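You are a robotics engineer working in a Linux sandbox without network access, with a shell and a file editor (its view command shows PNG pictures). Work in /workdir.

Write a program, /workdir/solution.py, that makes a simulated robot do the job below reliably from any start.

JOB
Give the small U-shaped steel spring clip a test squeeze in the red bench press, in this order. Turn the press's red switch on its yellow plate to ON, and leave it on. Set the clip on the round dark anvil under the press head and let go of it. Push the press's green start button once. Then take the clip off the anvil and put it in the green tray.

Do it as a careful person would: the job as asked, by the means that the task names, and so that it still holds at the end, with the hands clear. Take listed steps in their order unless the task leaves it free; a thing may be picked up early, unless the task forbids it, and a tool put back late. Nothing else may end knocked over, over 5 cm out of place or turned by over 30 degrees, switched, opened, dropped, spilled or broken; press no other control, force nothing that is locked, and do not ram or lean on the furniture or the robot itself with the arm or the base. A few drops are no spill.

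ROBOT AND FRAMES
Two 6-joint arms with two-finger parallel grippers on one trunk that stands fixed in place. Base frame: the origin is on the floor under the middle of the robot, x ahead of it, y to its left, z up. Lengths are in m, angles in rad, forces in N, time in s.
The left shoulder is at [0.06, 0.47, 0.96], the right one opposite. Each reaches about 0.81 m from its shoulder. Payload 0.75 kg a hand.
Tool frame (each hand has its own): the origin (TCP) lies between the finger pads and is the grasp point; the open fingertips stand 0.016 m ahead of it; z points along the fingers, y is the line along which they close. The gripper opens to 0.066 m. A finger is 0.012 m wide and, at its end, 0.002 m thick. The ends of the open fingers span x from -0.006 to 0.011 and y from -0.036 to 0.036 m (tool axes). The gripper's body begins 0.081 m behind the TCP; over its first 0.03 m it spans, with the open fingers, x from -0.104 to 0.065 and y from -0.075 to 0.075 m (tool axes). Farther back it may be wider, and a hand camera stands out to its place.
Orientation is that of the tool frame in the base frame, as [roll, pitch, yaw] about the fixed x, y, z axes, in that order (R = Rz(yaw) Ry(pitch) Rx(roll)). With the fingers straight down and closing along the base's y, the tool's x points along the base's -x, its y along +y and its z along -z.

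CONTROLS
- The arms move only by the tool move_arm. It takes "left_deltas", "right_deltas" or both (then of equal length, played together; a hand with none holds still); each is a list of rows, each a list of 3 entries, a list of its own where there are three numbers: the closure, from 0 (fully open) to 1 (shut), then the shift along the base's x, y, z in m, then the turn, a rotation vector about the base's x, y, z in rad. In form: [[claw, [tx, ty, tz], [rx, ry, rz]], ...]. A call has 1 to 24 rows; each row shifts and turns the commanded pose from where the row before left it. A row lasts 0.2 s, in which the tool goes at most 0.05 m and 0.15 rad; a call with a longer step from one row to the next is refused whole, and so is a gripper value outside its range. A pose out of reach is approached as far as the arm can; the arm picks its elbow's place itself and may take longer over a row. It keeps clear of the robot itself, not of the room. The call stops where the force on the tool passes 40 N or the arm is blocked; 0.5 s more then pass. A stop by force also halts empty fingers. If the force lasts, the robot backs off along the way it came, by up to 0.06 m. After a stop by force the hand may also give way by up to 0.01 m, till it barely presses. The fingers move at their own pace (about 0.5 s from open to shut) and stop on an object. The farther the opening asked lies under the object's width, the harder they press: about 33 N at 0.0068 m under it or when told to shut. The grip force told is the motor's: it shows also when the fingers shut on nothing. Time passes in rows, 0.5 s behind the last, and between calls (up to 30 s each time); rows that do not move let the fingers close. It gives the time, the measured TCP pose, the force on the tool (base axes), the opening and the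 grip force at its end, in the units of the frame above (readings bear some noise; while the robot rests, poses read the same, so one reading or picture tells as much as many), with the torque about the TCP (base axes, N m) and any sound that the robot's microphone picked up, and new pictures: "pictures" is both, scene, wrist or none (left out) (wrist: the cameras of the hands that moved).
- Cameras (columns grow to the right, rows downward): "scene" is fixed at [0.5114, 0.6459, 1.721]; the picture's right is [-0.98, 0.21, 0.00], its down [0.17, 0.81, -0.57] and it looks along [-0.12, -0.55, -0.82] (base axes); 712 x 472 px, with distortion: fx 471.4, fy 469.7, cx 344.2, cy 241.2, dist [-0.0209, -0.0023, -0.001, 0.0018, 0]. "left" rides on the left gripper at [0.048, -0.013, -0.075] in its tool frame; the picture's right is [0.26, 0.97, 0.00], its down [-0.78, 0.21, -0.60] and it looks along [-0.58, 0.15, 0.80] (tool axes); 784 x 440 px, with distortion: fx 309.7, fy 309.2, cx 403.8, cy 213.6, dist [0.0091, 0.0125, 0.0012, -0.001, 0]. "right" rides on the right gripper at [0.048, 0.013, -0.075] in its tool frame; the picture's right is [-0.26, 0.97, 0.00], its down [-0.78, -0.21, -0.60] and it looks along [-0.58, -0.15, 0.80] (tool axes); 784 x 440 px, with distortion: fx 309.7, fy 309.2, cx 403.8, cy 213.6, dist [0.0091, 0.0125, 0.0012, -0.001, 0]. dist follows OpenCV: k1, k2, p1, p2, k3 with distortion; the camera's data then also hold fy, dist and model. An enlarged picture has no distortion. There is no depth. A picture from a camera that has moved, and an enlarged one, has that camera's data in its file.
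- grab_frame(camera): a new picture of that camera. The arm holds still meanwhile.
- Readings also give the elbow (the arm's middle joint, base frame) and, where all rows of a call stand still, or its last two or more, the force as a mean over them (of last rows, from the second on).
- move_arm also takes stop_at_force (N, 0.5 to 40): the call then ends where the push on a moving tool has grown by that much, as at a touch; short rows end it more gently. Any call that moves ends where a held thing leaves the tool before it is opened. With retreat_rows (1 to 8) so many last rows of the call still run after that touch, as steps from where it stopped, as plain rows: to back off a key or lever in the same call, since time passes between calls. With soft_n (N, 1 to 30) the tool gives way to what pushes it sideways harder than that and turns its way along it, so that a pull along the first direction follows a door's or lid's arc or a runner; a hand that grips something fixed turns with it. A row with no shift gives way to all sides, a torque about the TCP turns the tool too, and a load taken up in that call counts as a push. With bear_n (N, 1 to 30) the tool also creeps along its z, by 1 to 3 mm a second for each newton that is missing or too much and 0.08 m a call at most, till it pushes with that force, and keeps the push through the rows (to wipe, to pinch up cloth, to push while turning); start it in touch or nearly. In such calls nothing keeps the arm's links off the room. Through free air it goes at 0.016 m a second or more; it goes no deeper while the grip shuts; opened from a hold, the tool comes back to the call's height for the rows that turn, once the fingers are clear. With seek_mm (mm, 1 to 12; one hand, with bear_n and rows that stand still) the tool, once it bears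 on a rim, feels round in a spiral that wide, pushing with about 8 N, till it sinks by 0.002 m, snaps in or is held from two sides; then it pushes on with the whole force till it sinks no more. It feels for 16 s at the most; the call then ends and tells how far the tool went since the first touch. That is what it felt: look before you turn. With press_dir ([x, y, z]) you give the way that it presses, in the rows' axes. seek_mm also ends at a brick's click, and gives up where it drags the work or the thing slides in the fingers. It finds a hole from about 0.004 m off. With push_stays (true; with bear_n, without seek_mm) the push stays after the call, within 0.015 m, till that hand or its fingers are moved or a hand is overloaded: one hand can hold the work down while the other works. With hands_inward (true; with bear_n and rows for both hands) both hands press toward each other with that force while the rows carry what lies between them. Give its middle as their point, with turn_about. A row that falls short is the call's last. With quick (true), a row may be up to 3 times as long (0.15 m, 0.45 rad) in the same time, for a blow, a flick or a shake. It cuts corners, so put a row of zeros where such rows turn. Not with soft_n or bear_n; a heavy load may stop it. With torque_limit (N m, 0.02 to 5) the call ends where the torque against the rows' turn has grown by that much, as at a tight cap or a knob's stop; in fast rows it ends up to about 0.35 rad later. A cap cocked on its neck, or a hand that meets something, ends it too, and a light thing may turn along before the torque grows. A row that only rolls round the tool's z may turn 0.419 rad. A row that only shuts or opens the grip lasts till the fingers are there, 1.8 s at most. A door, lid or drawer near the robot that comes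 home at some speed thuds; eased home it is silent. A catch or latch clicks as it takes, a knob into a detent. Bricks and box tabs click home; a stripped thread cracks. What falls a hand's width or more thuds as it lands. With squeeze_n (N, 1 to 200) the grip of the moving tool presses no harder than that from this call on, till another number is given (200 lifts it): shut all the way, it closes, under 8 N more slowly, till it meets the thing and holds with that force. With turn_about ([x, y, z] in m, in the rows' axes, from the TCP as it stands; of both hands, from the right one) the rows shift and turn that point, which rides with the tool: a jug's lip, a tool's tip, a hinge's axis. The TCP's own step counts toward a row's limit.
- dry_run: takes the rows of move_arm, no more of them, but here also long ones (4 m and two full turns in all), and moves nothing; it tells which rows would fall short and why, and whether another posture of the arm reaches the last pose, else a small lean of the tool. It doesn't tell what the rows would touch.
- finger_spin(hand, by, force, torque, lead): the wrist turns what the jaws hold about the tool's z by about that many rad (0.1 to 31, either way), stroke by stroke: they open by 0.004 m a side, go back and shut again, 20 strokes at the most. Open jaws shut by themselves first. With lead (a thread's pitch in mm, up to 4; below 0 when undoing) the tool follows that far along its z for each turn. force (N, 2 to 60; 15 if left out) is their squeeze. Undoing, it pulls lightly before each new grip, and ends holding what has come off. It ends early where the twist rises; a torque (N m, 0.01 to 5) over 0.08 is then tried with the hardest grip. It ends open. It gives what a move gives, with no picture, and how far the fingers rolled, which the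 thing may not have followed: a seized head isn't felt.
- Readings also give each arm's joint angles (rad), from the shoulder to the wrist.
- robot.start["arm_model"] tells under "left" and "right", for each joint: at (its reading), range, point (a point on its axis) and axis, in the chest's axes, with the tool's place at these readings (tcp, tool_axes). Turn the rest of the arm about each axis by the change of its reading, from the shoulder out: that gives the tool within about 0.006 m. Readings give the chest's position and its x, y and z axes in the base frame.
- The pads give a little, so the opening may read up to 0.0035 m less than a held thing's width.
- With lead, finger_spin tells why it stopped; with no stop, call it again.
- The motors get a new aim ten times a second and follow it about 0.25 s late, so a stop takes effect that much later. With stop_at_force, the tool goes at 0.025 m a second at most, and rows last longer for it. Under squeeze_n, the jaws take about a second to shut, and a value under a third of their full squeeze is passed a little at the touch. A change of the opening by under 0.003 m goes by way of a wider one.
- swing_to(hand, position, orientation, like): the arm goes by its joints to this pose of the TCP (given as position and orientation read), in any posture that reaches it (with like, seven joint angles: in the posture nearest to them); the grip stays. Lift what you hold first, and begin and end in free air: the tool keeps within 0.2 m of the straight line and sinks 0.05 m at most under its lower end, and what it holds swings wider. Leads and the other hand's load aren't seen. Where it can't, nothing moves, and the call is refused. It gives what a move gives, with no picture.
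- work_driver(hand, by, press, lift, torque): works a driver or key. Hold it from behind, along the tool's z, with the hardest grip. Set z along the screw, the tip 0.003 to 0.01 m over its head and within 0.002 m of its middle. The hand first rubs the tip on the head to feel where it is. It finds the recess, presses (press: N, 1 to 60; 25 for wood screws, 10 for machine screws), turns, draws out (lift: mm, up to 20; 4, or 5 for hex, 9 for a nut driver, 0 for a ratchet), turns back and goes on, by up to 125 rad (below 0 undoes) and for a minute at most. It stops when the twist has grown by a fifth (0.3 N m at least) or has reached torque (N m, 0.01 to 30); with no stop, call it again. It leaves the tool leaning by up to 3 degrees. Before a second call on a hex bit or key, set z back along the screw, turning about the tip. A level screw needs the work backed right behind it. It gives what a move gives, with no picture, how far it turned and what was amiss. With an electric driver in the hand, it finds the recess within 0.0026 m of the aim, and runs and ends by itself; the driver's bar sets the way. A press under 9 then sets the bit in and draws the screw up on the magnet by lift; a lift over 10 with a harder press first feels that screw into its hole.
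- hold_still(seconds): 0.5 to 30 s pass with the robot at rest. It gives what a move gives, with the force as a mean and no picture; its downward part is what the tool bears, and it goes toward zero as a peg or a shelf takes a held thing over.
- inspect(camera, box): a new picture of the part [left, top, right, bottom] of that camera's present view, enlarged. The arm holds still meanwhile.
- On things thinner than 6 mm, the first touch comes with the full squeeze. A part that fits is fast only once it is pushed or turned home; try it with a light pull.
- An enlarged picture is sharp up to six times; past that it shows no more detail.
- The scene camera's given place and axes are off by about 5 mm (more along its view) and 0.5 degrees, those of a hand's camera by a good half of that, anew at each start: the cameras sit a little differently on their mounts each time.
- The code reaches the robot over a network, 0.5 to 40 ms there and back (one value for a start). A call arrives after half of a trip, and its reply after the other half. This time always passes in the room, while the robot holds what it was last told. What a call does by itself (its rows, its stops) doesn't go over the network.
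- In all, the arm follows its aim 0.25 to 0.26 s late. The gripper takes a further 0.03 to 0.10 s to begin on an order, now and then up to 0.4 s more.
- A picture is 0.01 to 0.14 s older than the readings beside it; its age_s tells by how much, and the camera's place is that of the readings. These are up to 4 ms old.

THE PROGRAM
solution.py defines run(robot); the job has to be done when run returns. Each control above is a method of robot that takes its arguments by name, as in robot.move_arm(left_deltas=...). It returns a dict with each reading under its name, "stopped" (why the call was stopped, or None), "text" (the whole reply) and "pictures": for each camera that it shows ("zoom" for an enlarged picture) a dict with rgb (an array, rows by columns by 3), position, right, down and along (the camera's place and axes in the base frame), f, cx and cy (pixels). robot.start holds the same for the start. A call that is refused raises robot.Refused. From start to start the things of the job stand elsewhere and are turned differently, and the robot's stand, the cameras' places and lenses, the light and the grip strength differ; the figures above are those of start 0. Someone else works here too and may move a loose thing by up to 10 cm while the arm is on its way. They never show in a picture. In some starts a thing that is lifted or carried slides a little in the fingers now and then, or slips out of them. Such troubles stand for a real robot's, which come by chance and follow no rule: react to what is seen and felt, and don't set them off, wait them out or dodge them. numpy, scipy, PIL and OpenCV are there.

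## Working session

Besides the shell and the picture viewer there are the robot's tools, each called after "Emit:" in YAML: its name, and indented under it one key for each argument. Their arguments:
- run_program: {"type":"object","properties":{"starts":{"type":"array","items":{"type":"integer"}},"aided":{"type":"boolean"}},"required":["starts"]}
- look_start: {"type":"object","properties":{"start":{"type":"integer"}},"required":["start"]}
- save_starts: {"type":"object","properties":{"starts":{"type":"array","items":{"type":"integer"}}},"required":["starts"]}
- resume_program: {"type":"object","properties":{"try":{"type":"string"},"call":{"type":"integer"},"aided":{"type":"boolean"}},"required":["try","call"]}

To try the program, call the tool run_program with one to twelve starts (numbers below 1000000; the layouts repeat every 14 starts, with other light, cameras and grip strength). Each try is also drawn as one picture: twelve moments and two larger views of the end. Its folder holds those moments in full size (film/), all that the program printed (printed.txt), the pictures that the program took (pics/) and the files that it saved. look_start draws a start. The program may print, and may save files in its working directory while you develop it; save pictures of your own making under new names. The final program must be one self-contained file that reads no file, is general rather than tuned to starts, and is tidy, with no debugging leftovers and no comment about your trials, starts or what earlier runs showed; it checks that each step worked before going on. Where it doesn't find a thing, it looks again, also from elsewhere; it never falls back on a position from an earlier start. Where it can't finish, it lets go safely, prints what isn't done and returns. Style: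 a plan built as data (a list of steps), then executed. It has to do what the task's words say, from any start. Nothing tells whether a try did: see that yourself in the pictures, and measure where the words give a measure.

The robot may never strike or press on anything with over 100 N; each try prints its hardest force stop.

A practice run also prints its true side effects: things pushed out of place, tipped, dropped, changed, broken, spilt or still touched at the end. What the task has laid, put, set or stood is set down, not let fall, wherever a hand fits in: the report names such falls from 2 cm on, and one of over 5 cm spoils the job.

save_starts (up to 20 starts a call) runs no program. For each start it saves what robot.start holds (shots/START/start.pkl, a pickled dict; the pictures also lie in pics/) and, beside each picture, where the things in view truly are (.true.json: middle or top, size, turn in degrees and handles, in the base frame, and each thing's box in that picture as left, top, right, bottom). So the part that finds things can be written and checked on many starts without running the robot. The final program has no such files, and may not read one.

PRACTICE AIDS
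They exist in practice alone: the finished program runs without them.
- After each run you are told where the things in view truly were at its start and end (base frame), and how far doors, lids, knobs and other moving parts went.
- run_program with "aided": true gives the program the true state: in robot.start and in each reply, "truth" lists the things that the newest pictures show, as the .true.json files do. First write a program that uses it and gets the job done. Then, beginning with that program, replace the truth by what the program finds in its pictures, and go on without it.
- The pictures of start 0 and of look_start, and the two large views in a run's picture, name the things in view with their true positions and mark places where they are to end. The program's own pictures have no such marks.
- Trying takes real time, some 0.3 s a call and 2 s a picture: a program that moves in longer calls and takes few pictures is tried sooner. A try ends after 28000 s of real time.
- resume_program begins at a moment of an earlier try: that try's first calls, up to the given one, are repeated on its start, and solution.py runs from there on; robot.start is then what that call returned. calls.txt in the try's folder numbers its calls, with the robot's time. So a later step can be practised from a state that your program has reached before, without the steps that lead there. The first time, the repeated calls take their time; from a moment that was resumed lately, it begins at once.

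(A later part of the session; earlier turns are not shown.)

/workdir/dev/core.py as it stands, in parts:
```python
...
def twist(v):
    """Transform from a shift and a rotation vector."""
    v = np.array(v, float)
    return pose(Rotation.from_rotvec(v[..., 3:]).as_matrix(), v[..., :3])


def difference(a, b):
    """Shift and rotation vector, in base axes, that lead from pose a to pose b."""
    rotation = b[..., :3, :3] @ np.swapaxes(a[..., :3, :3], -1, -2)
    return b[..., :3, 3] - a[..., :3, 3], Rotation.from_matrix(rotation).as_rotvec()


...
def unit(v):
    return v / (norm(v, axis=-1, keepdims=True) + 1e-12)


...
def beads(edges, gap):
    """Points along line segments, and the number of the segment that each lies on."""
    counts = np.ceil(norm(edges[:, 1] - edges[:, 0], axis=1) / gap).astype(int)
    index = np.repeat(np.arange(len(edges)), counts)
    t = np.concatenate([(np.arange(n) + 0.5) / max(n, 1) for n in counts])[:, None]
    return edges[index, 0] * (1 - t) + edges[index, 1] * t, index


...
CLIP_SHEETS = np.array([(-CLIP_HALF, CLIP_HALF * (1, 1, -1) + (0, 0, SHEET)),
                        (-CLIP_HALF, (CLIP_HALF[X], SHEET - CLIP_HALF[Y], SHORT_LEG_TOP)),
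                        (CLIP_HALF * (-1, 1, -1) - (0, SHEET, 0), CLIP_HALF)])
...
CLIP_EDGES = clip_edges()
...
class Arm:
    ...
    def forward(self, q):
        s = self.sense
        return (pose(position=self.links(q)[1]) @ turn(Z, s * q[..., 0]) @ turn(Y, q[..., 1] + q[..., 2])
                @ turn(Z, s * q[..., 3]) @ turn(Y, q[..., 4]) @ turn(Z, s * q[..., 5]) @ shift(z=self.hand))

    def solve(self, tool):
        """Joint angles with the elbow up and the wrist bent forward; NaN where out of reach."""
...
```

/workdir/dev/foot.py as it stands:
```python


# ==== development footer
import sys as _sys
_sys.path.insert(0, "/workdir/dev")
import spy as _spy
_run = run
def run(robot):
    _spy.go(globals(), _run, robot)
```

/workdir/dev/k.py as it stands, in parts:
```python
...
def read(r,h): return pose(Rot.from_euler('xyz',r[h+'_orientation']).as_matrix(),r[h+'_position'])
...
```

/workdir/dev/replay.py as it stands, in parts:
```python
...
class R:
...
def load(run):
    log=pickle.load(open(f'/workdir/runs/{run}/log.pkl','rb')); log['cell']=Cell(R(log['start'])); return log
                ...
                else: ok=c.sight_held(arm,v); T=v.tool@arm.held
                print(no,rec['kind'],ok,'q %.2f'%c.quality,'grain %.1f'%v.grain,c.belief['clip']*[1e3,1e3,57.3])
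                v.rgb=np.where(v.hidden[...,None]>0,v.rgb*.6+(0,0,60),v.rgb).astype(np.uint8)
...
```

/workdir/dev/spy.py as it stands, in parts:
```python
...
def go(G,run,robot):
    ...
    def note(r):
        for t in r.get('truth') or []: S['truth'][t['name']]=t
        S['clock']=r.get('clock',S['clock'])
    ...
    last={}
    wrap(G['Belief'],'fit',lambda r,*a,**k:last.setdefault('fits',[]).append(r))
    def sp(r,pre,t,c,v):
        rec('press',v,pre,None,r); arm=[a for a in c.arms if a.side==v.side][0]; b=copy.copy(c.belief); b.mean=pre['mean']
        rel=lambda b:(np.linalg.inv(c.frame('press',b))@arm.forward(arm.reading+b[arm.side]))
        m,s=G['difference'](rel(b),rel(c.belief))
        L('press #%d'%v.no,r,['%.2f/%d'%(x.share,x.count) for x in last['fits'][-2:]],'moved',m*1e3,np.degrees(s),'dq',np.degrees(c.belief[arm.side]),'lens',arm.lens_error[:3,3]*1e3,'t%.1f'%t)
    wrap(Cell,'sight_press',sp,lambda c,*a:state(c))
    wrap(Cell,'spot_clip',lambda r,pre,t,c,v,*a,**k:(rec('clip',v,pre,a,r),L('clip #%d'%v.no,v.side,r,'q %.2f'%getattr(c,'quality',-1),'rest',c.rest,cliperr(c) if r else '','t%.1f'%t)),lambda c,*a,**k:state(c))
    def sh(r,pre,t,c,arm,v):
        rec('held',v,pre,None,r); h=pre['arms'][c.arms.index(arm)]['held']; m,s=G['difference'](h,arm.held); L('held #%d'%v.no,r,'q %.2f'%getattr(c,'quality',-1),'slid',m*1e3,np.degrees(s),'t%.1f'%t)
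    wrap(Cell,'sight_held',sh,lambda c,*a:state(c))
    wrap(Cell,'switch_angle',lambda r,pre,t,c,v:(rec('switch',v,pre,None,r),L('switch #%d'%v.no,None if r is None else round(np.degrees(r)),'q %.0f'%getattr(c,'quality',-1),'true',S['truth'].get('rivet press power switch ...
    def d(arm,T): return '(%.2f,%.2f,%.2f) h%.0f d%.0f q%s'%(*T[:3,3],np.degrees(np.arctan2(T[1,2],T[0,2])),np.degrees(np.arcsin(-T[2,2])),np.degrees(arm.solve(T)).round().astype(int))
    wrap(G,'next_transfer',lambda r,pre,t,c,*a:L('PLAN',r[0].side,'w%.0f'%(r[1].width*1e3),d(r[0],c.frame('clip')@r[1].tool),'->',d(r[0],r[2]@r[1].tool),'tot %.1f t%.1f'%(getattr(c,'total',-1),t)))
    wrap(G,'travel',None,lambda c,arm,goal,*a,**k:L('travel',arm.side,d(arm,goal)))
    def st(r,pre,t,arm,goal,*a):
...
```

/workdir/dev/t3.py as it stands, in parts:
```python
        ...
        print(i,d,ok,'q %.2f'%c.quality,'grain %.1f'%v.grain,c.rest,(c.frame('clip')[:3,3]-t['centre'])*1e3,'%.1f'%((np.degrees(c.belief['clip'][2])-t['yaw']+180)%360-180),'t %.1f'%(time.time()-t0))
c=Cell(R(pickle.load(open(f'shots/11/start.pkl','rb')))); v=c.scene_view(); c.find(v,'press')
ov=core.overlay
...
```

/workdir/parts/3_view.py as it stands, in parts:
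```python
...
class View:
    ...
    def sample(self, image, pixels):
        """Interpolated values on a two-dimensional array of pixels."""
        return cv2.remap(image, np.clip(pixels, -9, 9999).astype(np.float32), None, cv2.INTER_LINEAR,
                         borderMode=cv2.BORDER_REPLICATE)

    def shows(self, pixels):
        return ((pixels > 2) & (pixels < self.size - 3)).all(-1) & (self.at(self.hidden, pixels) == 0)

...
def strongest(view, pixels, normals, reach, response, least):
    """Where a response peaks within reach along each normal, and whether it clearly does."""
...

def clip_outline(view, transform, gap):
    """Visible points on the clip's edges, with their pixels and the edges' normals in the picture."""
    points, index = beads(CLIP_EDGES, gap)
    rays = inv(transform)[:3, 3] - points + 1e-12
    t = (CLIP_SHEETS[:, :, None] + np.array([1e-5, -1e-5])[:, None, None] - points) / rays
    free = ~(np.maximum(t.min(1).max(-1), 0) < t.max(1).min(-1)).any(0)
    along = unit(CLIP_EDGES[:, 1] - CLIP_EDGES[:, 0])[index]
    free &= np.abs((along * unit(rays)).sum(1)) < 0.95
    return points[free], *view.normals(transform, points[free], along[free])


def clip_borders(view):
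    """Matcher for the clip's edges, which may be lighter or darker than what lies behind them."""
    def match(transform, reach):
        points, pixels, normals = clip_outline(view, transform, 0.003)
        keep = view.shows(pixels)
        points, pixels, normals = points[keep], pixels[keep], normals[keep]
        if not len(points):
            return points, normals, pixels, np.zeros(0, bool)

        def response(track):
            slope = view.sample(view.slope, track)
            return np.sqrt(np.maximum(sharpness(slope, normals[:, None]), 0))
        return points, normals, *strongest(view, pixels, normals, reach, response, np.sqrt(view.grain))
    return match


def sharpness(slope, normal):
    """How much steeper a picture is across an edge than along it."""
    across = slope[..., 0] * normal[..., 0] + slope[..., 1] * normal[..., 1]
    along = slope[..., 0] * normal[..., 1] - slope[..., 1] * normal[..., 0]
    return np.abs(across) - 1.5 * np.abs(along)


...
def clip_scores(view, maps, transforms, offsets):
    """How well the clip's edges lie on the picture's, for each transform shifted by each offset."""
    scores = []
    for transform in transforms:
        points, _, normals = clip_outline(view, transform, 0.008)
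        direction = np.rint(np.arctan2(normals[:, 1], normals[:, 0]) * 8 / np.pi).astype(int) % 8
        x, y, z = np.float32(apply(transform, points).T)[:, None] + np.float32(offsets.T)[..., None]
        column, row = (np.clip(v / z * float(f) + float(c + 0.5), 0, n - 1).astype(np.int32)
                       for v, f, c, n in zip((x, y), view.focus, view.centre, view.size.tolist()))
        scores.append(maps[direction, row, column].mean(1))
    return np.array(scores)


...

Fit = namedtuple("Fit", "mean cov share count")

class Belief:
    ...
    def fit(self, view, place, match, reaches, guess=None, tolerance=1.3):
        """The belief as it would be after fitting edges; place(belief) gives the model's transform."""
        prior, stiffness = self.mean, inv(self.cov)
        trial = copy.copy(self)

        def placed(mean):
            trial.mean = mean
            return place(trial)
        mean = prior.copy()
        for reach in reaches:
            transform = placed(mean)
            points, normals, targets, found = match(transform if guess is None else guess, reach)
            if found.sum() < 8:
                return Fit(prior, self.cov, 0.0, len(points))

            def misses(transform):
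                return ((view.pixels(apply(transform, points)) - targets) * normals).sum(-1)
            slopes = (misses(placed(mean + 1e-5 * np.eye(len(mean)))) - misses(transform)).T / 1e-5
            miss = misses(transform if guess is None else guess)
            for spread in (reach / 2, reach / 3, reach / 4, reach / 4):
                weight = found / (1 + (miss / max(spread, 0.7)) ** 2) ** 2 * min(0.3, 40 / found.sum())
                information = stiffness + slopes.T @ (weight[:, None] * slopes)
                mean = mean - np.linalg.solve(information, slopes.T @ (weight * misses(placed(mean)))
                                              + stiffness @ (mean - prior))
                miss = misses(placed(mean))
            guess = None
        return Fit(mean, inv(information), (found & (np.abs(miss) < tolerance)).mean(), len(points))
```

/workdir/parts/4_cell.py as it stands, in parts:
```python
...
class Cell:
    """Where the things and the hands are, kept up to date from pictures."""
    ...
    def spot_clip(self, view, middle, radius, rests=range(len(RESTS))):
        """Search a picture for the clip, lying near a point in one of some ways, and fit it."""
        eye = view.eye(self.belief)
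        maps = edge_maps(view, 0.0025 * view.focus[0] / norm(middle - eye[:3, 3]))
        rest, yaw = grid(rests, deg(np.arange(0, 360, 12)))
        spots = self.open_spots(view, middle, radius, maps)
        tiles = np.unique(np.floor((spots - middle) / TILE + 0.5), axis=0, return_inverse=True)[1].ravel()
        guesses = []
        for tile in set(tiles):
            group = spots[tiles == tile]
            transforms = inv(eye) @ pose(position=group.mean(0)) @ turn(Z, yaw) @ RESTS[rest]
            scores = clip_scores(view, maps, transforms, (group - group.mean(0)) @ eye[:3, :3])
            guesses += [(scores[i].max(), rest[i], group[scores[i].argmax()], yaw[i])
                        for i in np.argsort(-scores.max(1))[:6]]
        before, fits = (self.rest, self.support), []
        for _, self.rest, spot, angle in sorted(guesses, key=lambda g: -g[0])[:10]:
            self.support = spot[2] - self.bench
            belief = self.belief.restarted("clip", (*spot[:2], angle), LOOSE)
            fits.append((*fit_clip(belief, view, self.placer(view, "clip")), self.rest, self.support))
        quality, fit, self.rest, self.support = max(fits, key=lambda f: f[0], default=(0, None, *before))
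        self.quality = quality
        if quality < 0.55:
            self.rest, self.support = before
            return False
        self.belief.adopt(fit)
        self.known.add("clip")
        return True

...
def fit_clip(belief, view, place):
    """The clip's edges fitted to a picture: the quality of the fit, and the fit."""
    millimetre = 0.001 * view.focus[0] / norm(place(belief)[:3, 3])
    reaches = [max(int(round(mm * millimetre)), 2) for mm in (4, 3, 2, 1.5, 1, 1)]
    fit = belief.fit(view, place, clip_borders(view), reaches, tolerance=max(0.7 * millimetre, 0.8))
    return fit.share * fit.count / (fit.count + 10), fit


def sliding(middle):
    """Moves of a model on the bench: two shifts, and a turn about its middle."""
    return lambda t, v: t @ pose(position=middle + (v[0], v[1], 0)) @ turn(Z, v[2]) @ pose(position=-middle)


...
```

View /tmp/v.png

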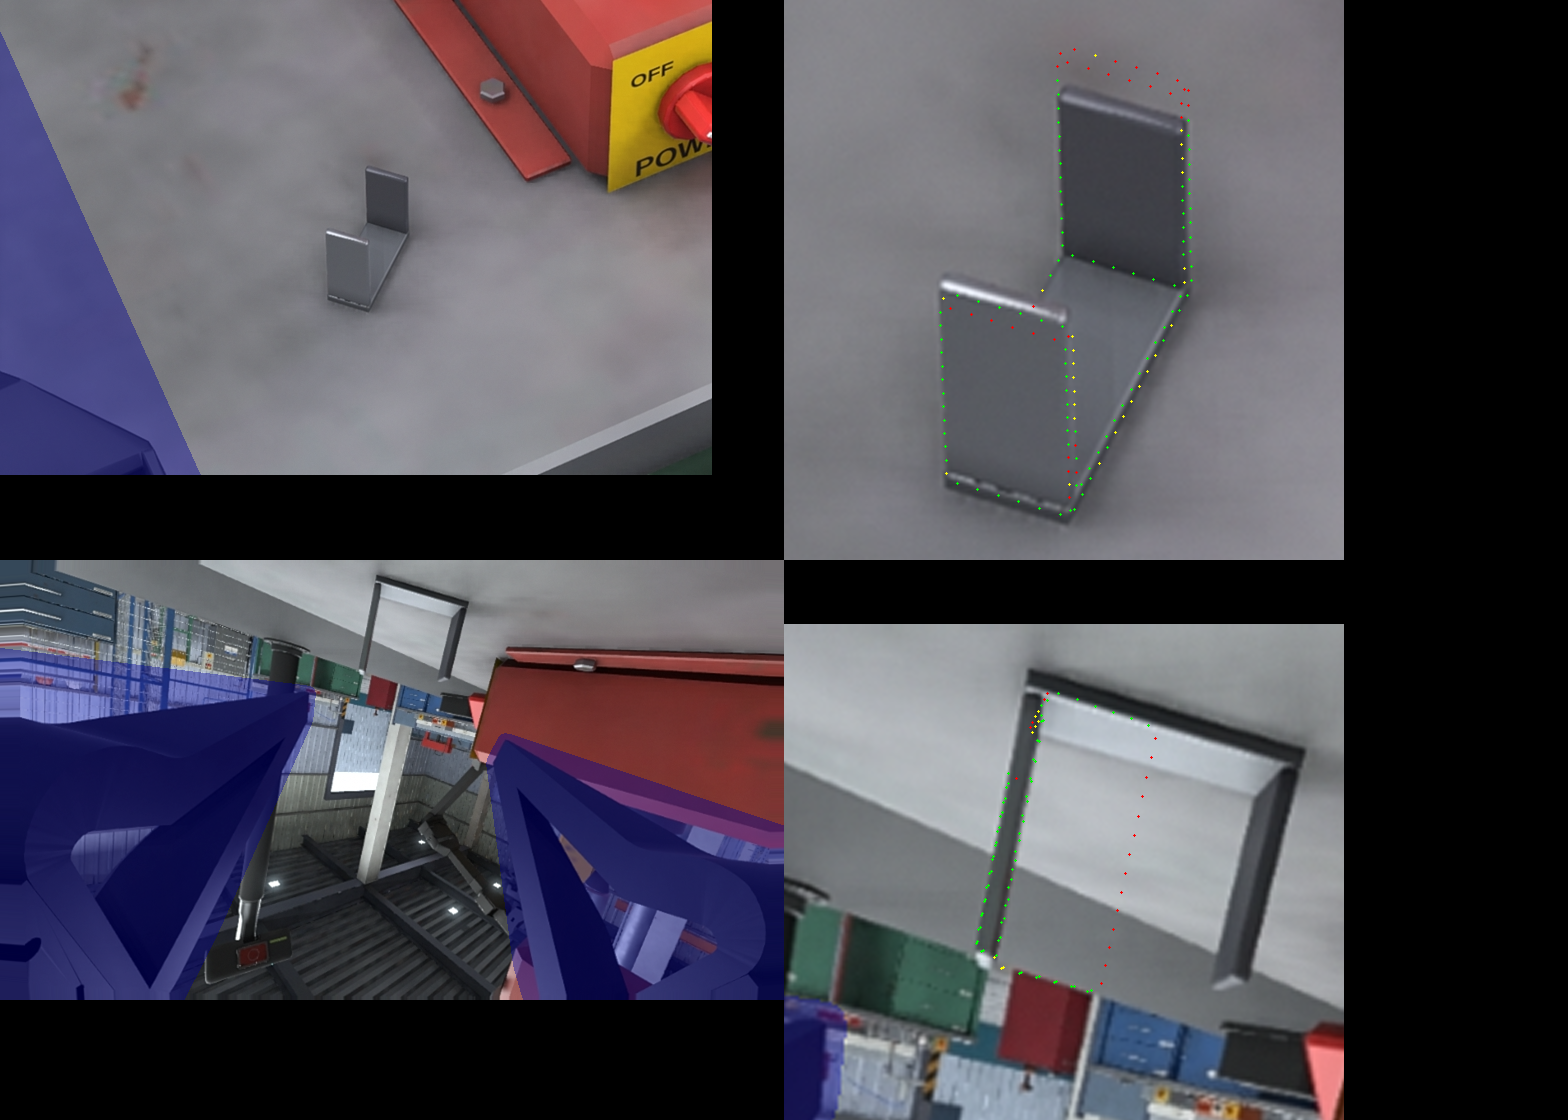

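```bash
cd /workdir; python3 - <<'E'
p='parts/3_view.py'; s=open(p).read()
a=s.index("def clip_outline"); b=s.index("def sharpness")
s=s[:a]+'''def clip_outline(view, transform, gap):
    """Visible points on the clip's edges, so far apart as seen, with their pixels and the edges' normals."""
    eye, spans = inv(transform)[:3, 3], CLIP_EDGES[:, 1] - CLIP_EDGES[:, 0]
    points, index = beads(CLIP_EDGES, gap / (norm(np.cross(unit(spans), unit(eye)), axis=1) + 1e-3))
    t = (CLIP_SHEETS[:, :, None] + np.array([1e-5, -1e-5])[:, None, None] - points) / (eye - points + 1e-12)
    free = ~(np.maximum(t.min(1).max(-1), 0) < t.max(1).min(-1)).any(0)
    return points[free], *view.normals(transform, points[free], unit(spans)[index[free]])


def clip_borders(view):
    """Matcher for the clip's edges, which may be lighter or darker than what lies behind them."""
    def match(transform, reach):
        points, pixels, normals = clip_outline(view, transform, 0.002)
        keep = view.shows(pixels)
        points, pixels, normals = points[keep], pixels[keep], normals[keep]
        if not len(points):
            return points, normals, pixels, np.zeros(0, bool)

        def response(track):
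            slope = view.sample(view.slope, track)
            return np.sqrt(np.maximum(sharpness(slope, normals[:, None]), 0))
        return points, normals, *strongest(view, pixels, normals, reach, response, np.sqrt(view.grain))
    return match


'''+s[b:]
s=s.replace("scores.append(maps[direction, row, column].mean(1))","scores.append(maps[direction, row, column].sum(1) / np.sqrt(len(points)))")
s=s.replace('''Fit = namedtuple("Fit", "mean cov share count")''','''Fit = namedtuple("Fit", "mean cov share count hits")     # hits: the pixels where edges lie as they should''')
s=s.replace("return Fit(prior, self.cov, 0.0, len(points))","return Fit(prior, self.cov, 0.0, len(points), targets[:0])")
s=s.replace("        return Fit(mean, inv(information), (found & (np.abs(miss) < tolerance)).mean(), len(points))","""        good = found & (np.abs(miss) < tolerance)
        return Fit(mean, inv(information), good.mean(), len(points), targets[good])""")
open(p,'w').write(s)
p='parts/4_cell.py'; s=open(p).read()
s=s.replace('''    return fit.share * fit.count / (fit.count + 10), fit
''','''    covered = np.zeros(view.grey.shape, np.uint8)
    for pixel in np.rint(fit.hits).astype(int):
        cv2.circle(covered, pixel.tolist(), 1, 1, -1)
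    return fit.count * (fit.share - 0.4) / 100, fit
''')
s=s.replace('''    covered = np.zeros(view.grey.shape, np.uint8)
    for pixel in np.rint(fit.hits).astype(int):
        cv2.circle(covered, pixel.tolist(), 1, 1, -1)
''','')
s=s.replace('''        for _, self.rest, spot, angle in sorted(guesses, key=lambda g: -g[0])[:10]:
''','''        for _, self.rest, spot, angle in distinct(guesses, 8):
''')
s=s.replace("for i in np.argsort(-scores.max(1))[:6]]","for i in np.argsort(-scores.max(1))[:12]]")
s=s.replace('''        self.quality = quality
        if quality < 0.55:''','''        self.quality = (round(quality, 2), fit and round(fit.share, 2), fit and fit.count)
        if quality < 0.3 or fit.share < 0.55:''')
s=s.replace('''def sliding(middle):''','''def distinct(guesses, count):
    """The best guesses at the clip's rest, spot and angle, without near repeats."""
    kept = []
    for guess in sorted(guesses, key=lambda g: -g[0]):
        if len(kept) < count and not any(guess[1] == k[1] and norm(guess[2] - k[2]) < 0.004
                                         and np.cos(guess[3] - k[3]) > 0.95 for k in kept):
            kept.append(guess)
    return kept


def sliding(middle):''')
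s=s.replace('''        self.quality = quality
        if quality > 0.5:
            arm.held = twist(fit.mean) @ arm.held
        return quality > 0.5''','''        self.quality = (round(quality, 2), fit and round(fit.share, 2), fit and fit.count)
        if fit.share > 0.5:
            arm.held = twist(fit.mean) @ arm.held
        return fit.share > 0.5''')
open(p,'w').write(s)
import re
for p in ('dev/spy.py','dev/replay.py','dev/t3.py'):
    s=open(p).read()
    s=s.replace("'q %.2f'%getattr(c,'quality',-1)","'q %.2f %.2f %d'%tuple(x or 0 for x in getattr(c,'quality',(0,0,0)))").replace("'q %.2f'%c.quality","'q %.2f %.2f %d'%tuple(x or 0 for x in c.quality)")
    open(p,'w').write(s)
s=open('dev/t3.py').read(); open('dev/t3.py','w').write(s[:s.index("c=Cell(R(pickle.load(open(f'shots/11")])
E
dev/build.sh foot.py; python3 dev/replay.py 009_start1:4,5,10; python3 dev/t3.py
cat > dev/t8.py <<'E'
from replay import *
def jac(arm,q):
    T=arm.forward(q); m,s=difference(np.array([T]*6),arm.forward(q+1e-6*np.eye(6))); return np.c_[m,s].T/1e-6
rows=[]
for run in ('005_start2','005_start16','005_start9','006_start3'):
    log=pickle.load(open(f'runs/{run}/log.pkl','rb')); c=Cell(R(log[0][3]))
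    for tag,h,cmd,r in log[1:]:
        if h in('left','right') and h+'_ft_force' in r:
            arm=c.arms[h=='right']; arm.note(r); q=arm.reading; tau=jac(arm,q).T@np.r_[r[h+'_ft_force'],r[h+'_ft_torque']]; qc=arm.solve(cmd)
            rows.append(np.r_[tau,np.degrees(q-qc),np.degrees(q[4]),norm(r[h+'_ft_force'])])
rows=np.array(rows); np.set_printoptions(precision=2)
print(len(rows),np.percentile(np.abs(rows[:,:6]),[10,50,90,100],axis=0))
for r in rows[np.argsort(rows[:,12])[:14]]: print(r)
E
python3 dev/t8.py
```

```text
4 clip True q 0.48 0.68 174 grain 1.0 [325.2 198.3  40.8]
5 clip True q 0.59 0.73 176 grain 1.0 [327.5 196.2 220.6]
10 clip True q 0.50 0.76 136 grain 1.4 [296.8 189.3 307.6]
8 0 True q 0.42 0.68 151 grain 1.9 5 [-145.3  -30.4   -3.9] -177.7 t 7.8
8 0 True q 0.82 0.88 170 grain 1.1 0 [-4.6  4.3 -1.3] 0.1 t 7.3
8 0.001 True q 0.81 0.88 170 grain 1.1 0 [-4.8  4.4 -1.6] 0.1 t 0.9
8 -0.25 False q -0.01 0.39 175 grain 1.2 0 [-4.8  4.4 -1.6] 0.1 t 5.2
8 -0.25 False q 0.26 0.60 126 grain 1.7 0 [-4.8  4.4 -1.6] 0.1 t 6.8
16 0 True q 0.49 0.65 193 grain 1.8 0 [ 5.4  9.4 -1.6] 0.6 t 4.7
16 0 True q 1.10 0.97 193 grain 1.0 0 [ 6.   8.3 -1.7] 0.5 t 3.2
16 0.001 True q 1.11 0.97 193 grain 1.0 0 [ 6.1  8.7 -1.7] 0.5 t 1.0
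16 -0.25 False q 0.16 0.50 153 grain 1.2 0 [ 6.1  8.7 -1.7] 0.5 t 5.9
16 -0.25 True q 0.31 0.62 144 grain 1.4 4 [ -48.3 -156.2   -0.9] -48.5 t 6.2
18 0 True q 0.32 0.58 173 grain 1.5 0 [-5.   1.1 -1.4] -1.1 t 6.2
18 0 True q 0.82 0.87 173 grain 1.0 0 [-3.6  1.6 -1.7] -0.4 t 4.6
18 0.001 True q 0.82 0.87 173 grain 1.0 0 [-3.5  1.8 -1.8] -0.4 t 0.9
18 -0.25 False q 0.08 0.45 182 grain 1.1 0 [-3.5  1.8 -1.8] -0.4 t 3.3
18 -0.25 False q 0.17 0.50 169 grain 1.4 0 [-3.5  1.8 -1.8] -0.4 t 3.8
15 0 True q 0.31 0.57 178 grain 1.5 0 [-0.4  6.9  1.1] 1.5 t 6.1
15 0 True q 0.69 0.79 178 grain 1.0 0 [0.5 6.6 0.4] 0.7 t 5.0
15 0.001 True q 0.68 0.78 178 grain 1.0 0 [ 0.2  6.7 -0.2] 0.7 t 0.8
15 -0.25 False q 0.22 0.54 158 grain 1.2 0 [ 0.2  6.7 -0.2] 0.7 t 4.9
15 -0.25 False q 0.15 0.49 173 grain 1.3 0 [ 0.2  6.7 -0.2] 0.7 t 5.2
364 [[0.21 0.11 1.73 0.11 0.25 0.  ]
 [1.51 0.96 3.64 0.69 2.51 0.02]
 [2.79 2.64 4.85 1.07 3.44 0.06]
 [3.82 3.91 5.88 1.47 3.88 0.12]]
[ 0.52 -0.03 -4.54 -0.17 -2.43  0.02 -0.59  0.06  0.22  1.31  0.32 -1.88 45.56 14.91]
[ 0.64 -0.34 -4.61 -0.13 -2.36  0.01 -0.6   0.1   0.08  1.53  0.46 -2.01 45.7  14.3 ]
[ 1.21 -0.05 -4.61 -0.02 -2.51  0.01 -0.2   0.3  -0.17  1.14  0.55 -1.05 45.83 15.25]
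[ 1.03 -0.11 -4.99 -0.14 -2.73 -0.01 -0.2   0.43 -0.5   1.05  0.8  -0.82 46.08 16.21]
[ 1.06  0.06 -4.45 -0.11 -2.49 -0.06 -0.25  0.36 -0.43  1.26  0.78 -1.1  46.09 14.94]
[ 1.09 -0.06 -4.87 -0.14 -2.67 -0.06 -0.42  0.33 -0.36  1.6   0.78 -1.59 46.1  16.01]
[ 2.34  0.68 -4.11 -0.48 -2.73 -0.01  0.4   1.85 -1.58  1.06  2.69 -1.18 52.22 16.74]
[-1.44  0.05  4.22  0.92  3.   -0.02  0.13 -0.18 -0.81  2.14  2.12 -2.42 52.48 16.12]
[-1.56  0.29  4.77  1.04  3.27 -0.06  0.17 -0.25 -0.67  2.08  2.13 -2.38 52.49 17.57]
[ 2.18  0.56 -4.59 -0.69 -2.93 -0.02  0.39  1.97 -1.87  1.06  2.96 -1.27 52.57 18.09]
[ 1.91  1.02 -4.05 -0.6  -2.83 -0.02  0.53  2.19 -2.04  0.97  3.22 -1.14 52.75 17.37]
[-1.7   0.06  4.55  0.94  3.24 -0.05  0.26 -0.19 -0.74  2.04  2.46 -2.23 52.89 17.36]
[-1.73  0.36  4.73  1.05  3.26 -0.    0.24 -0.06 -0.93  2.09  2.52 -2.24 52.94 17.33]
[-1.09 -0.06  3.31  0.74  2.48 -0.01  0.25 -0.34 -0.74  2.15  2.55 -2.26 52.94 12.89]
```

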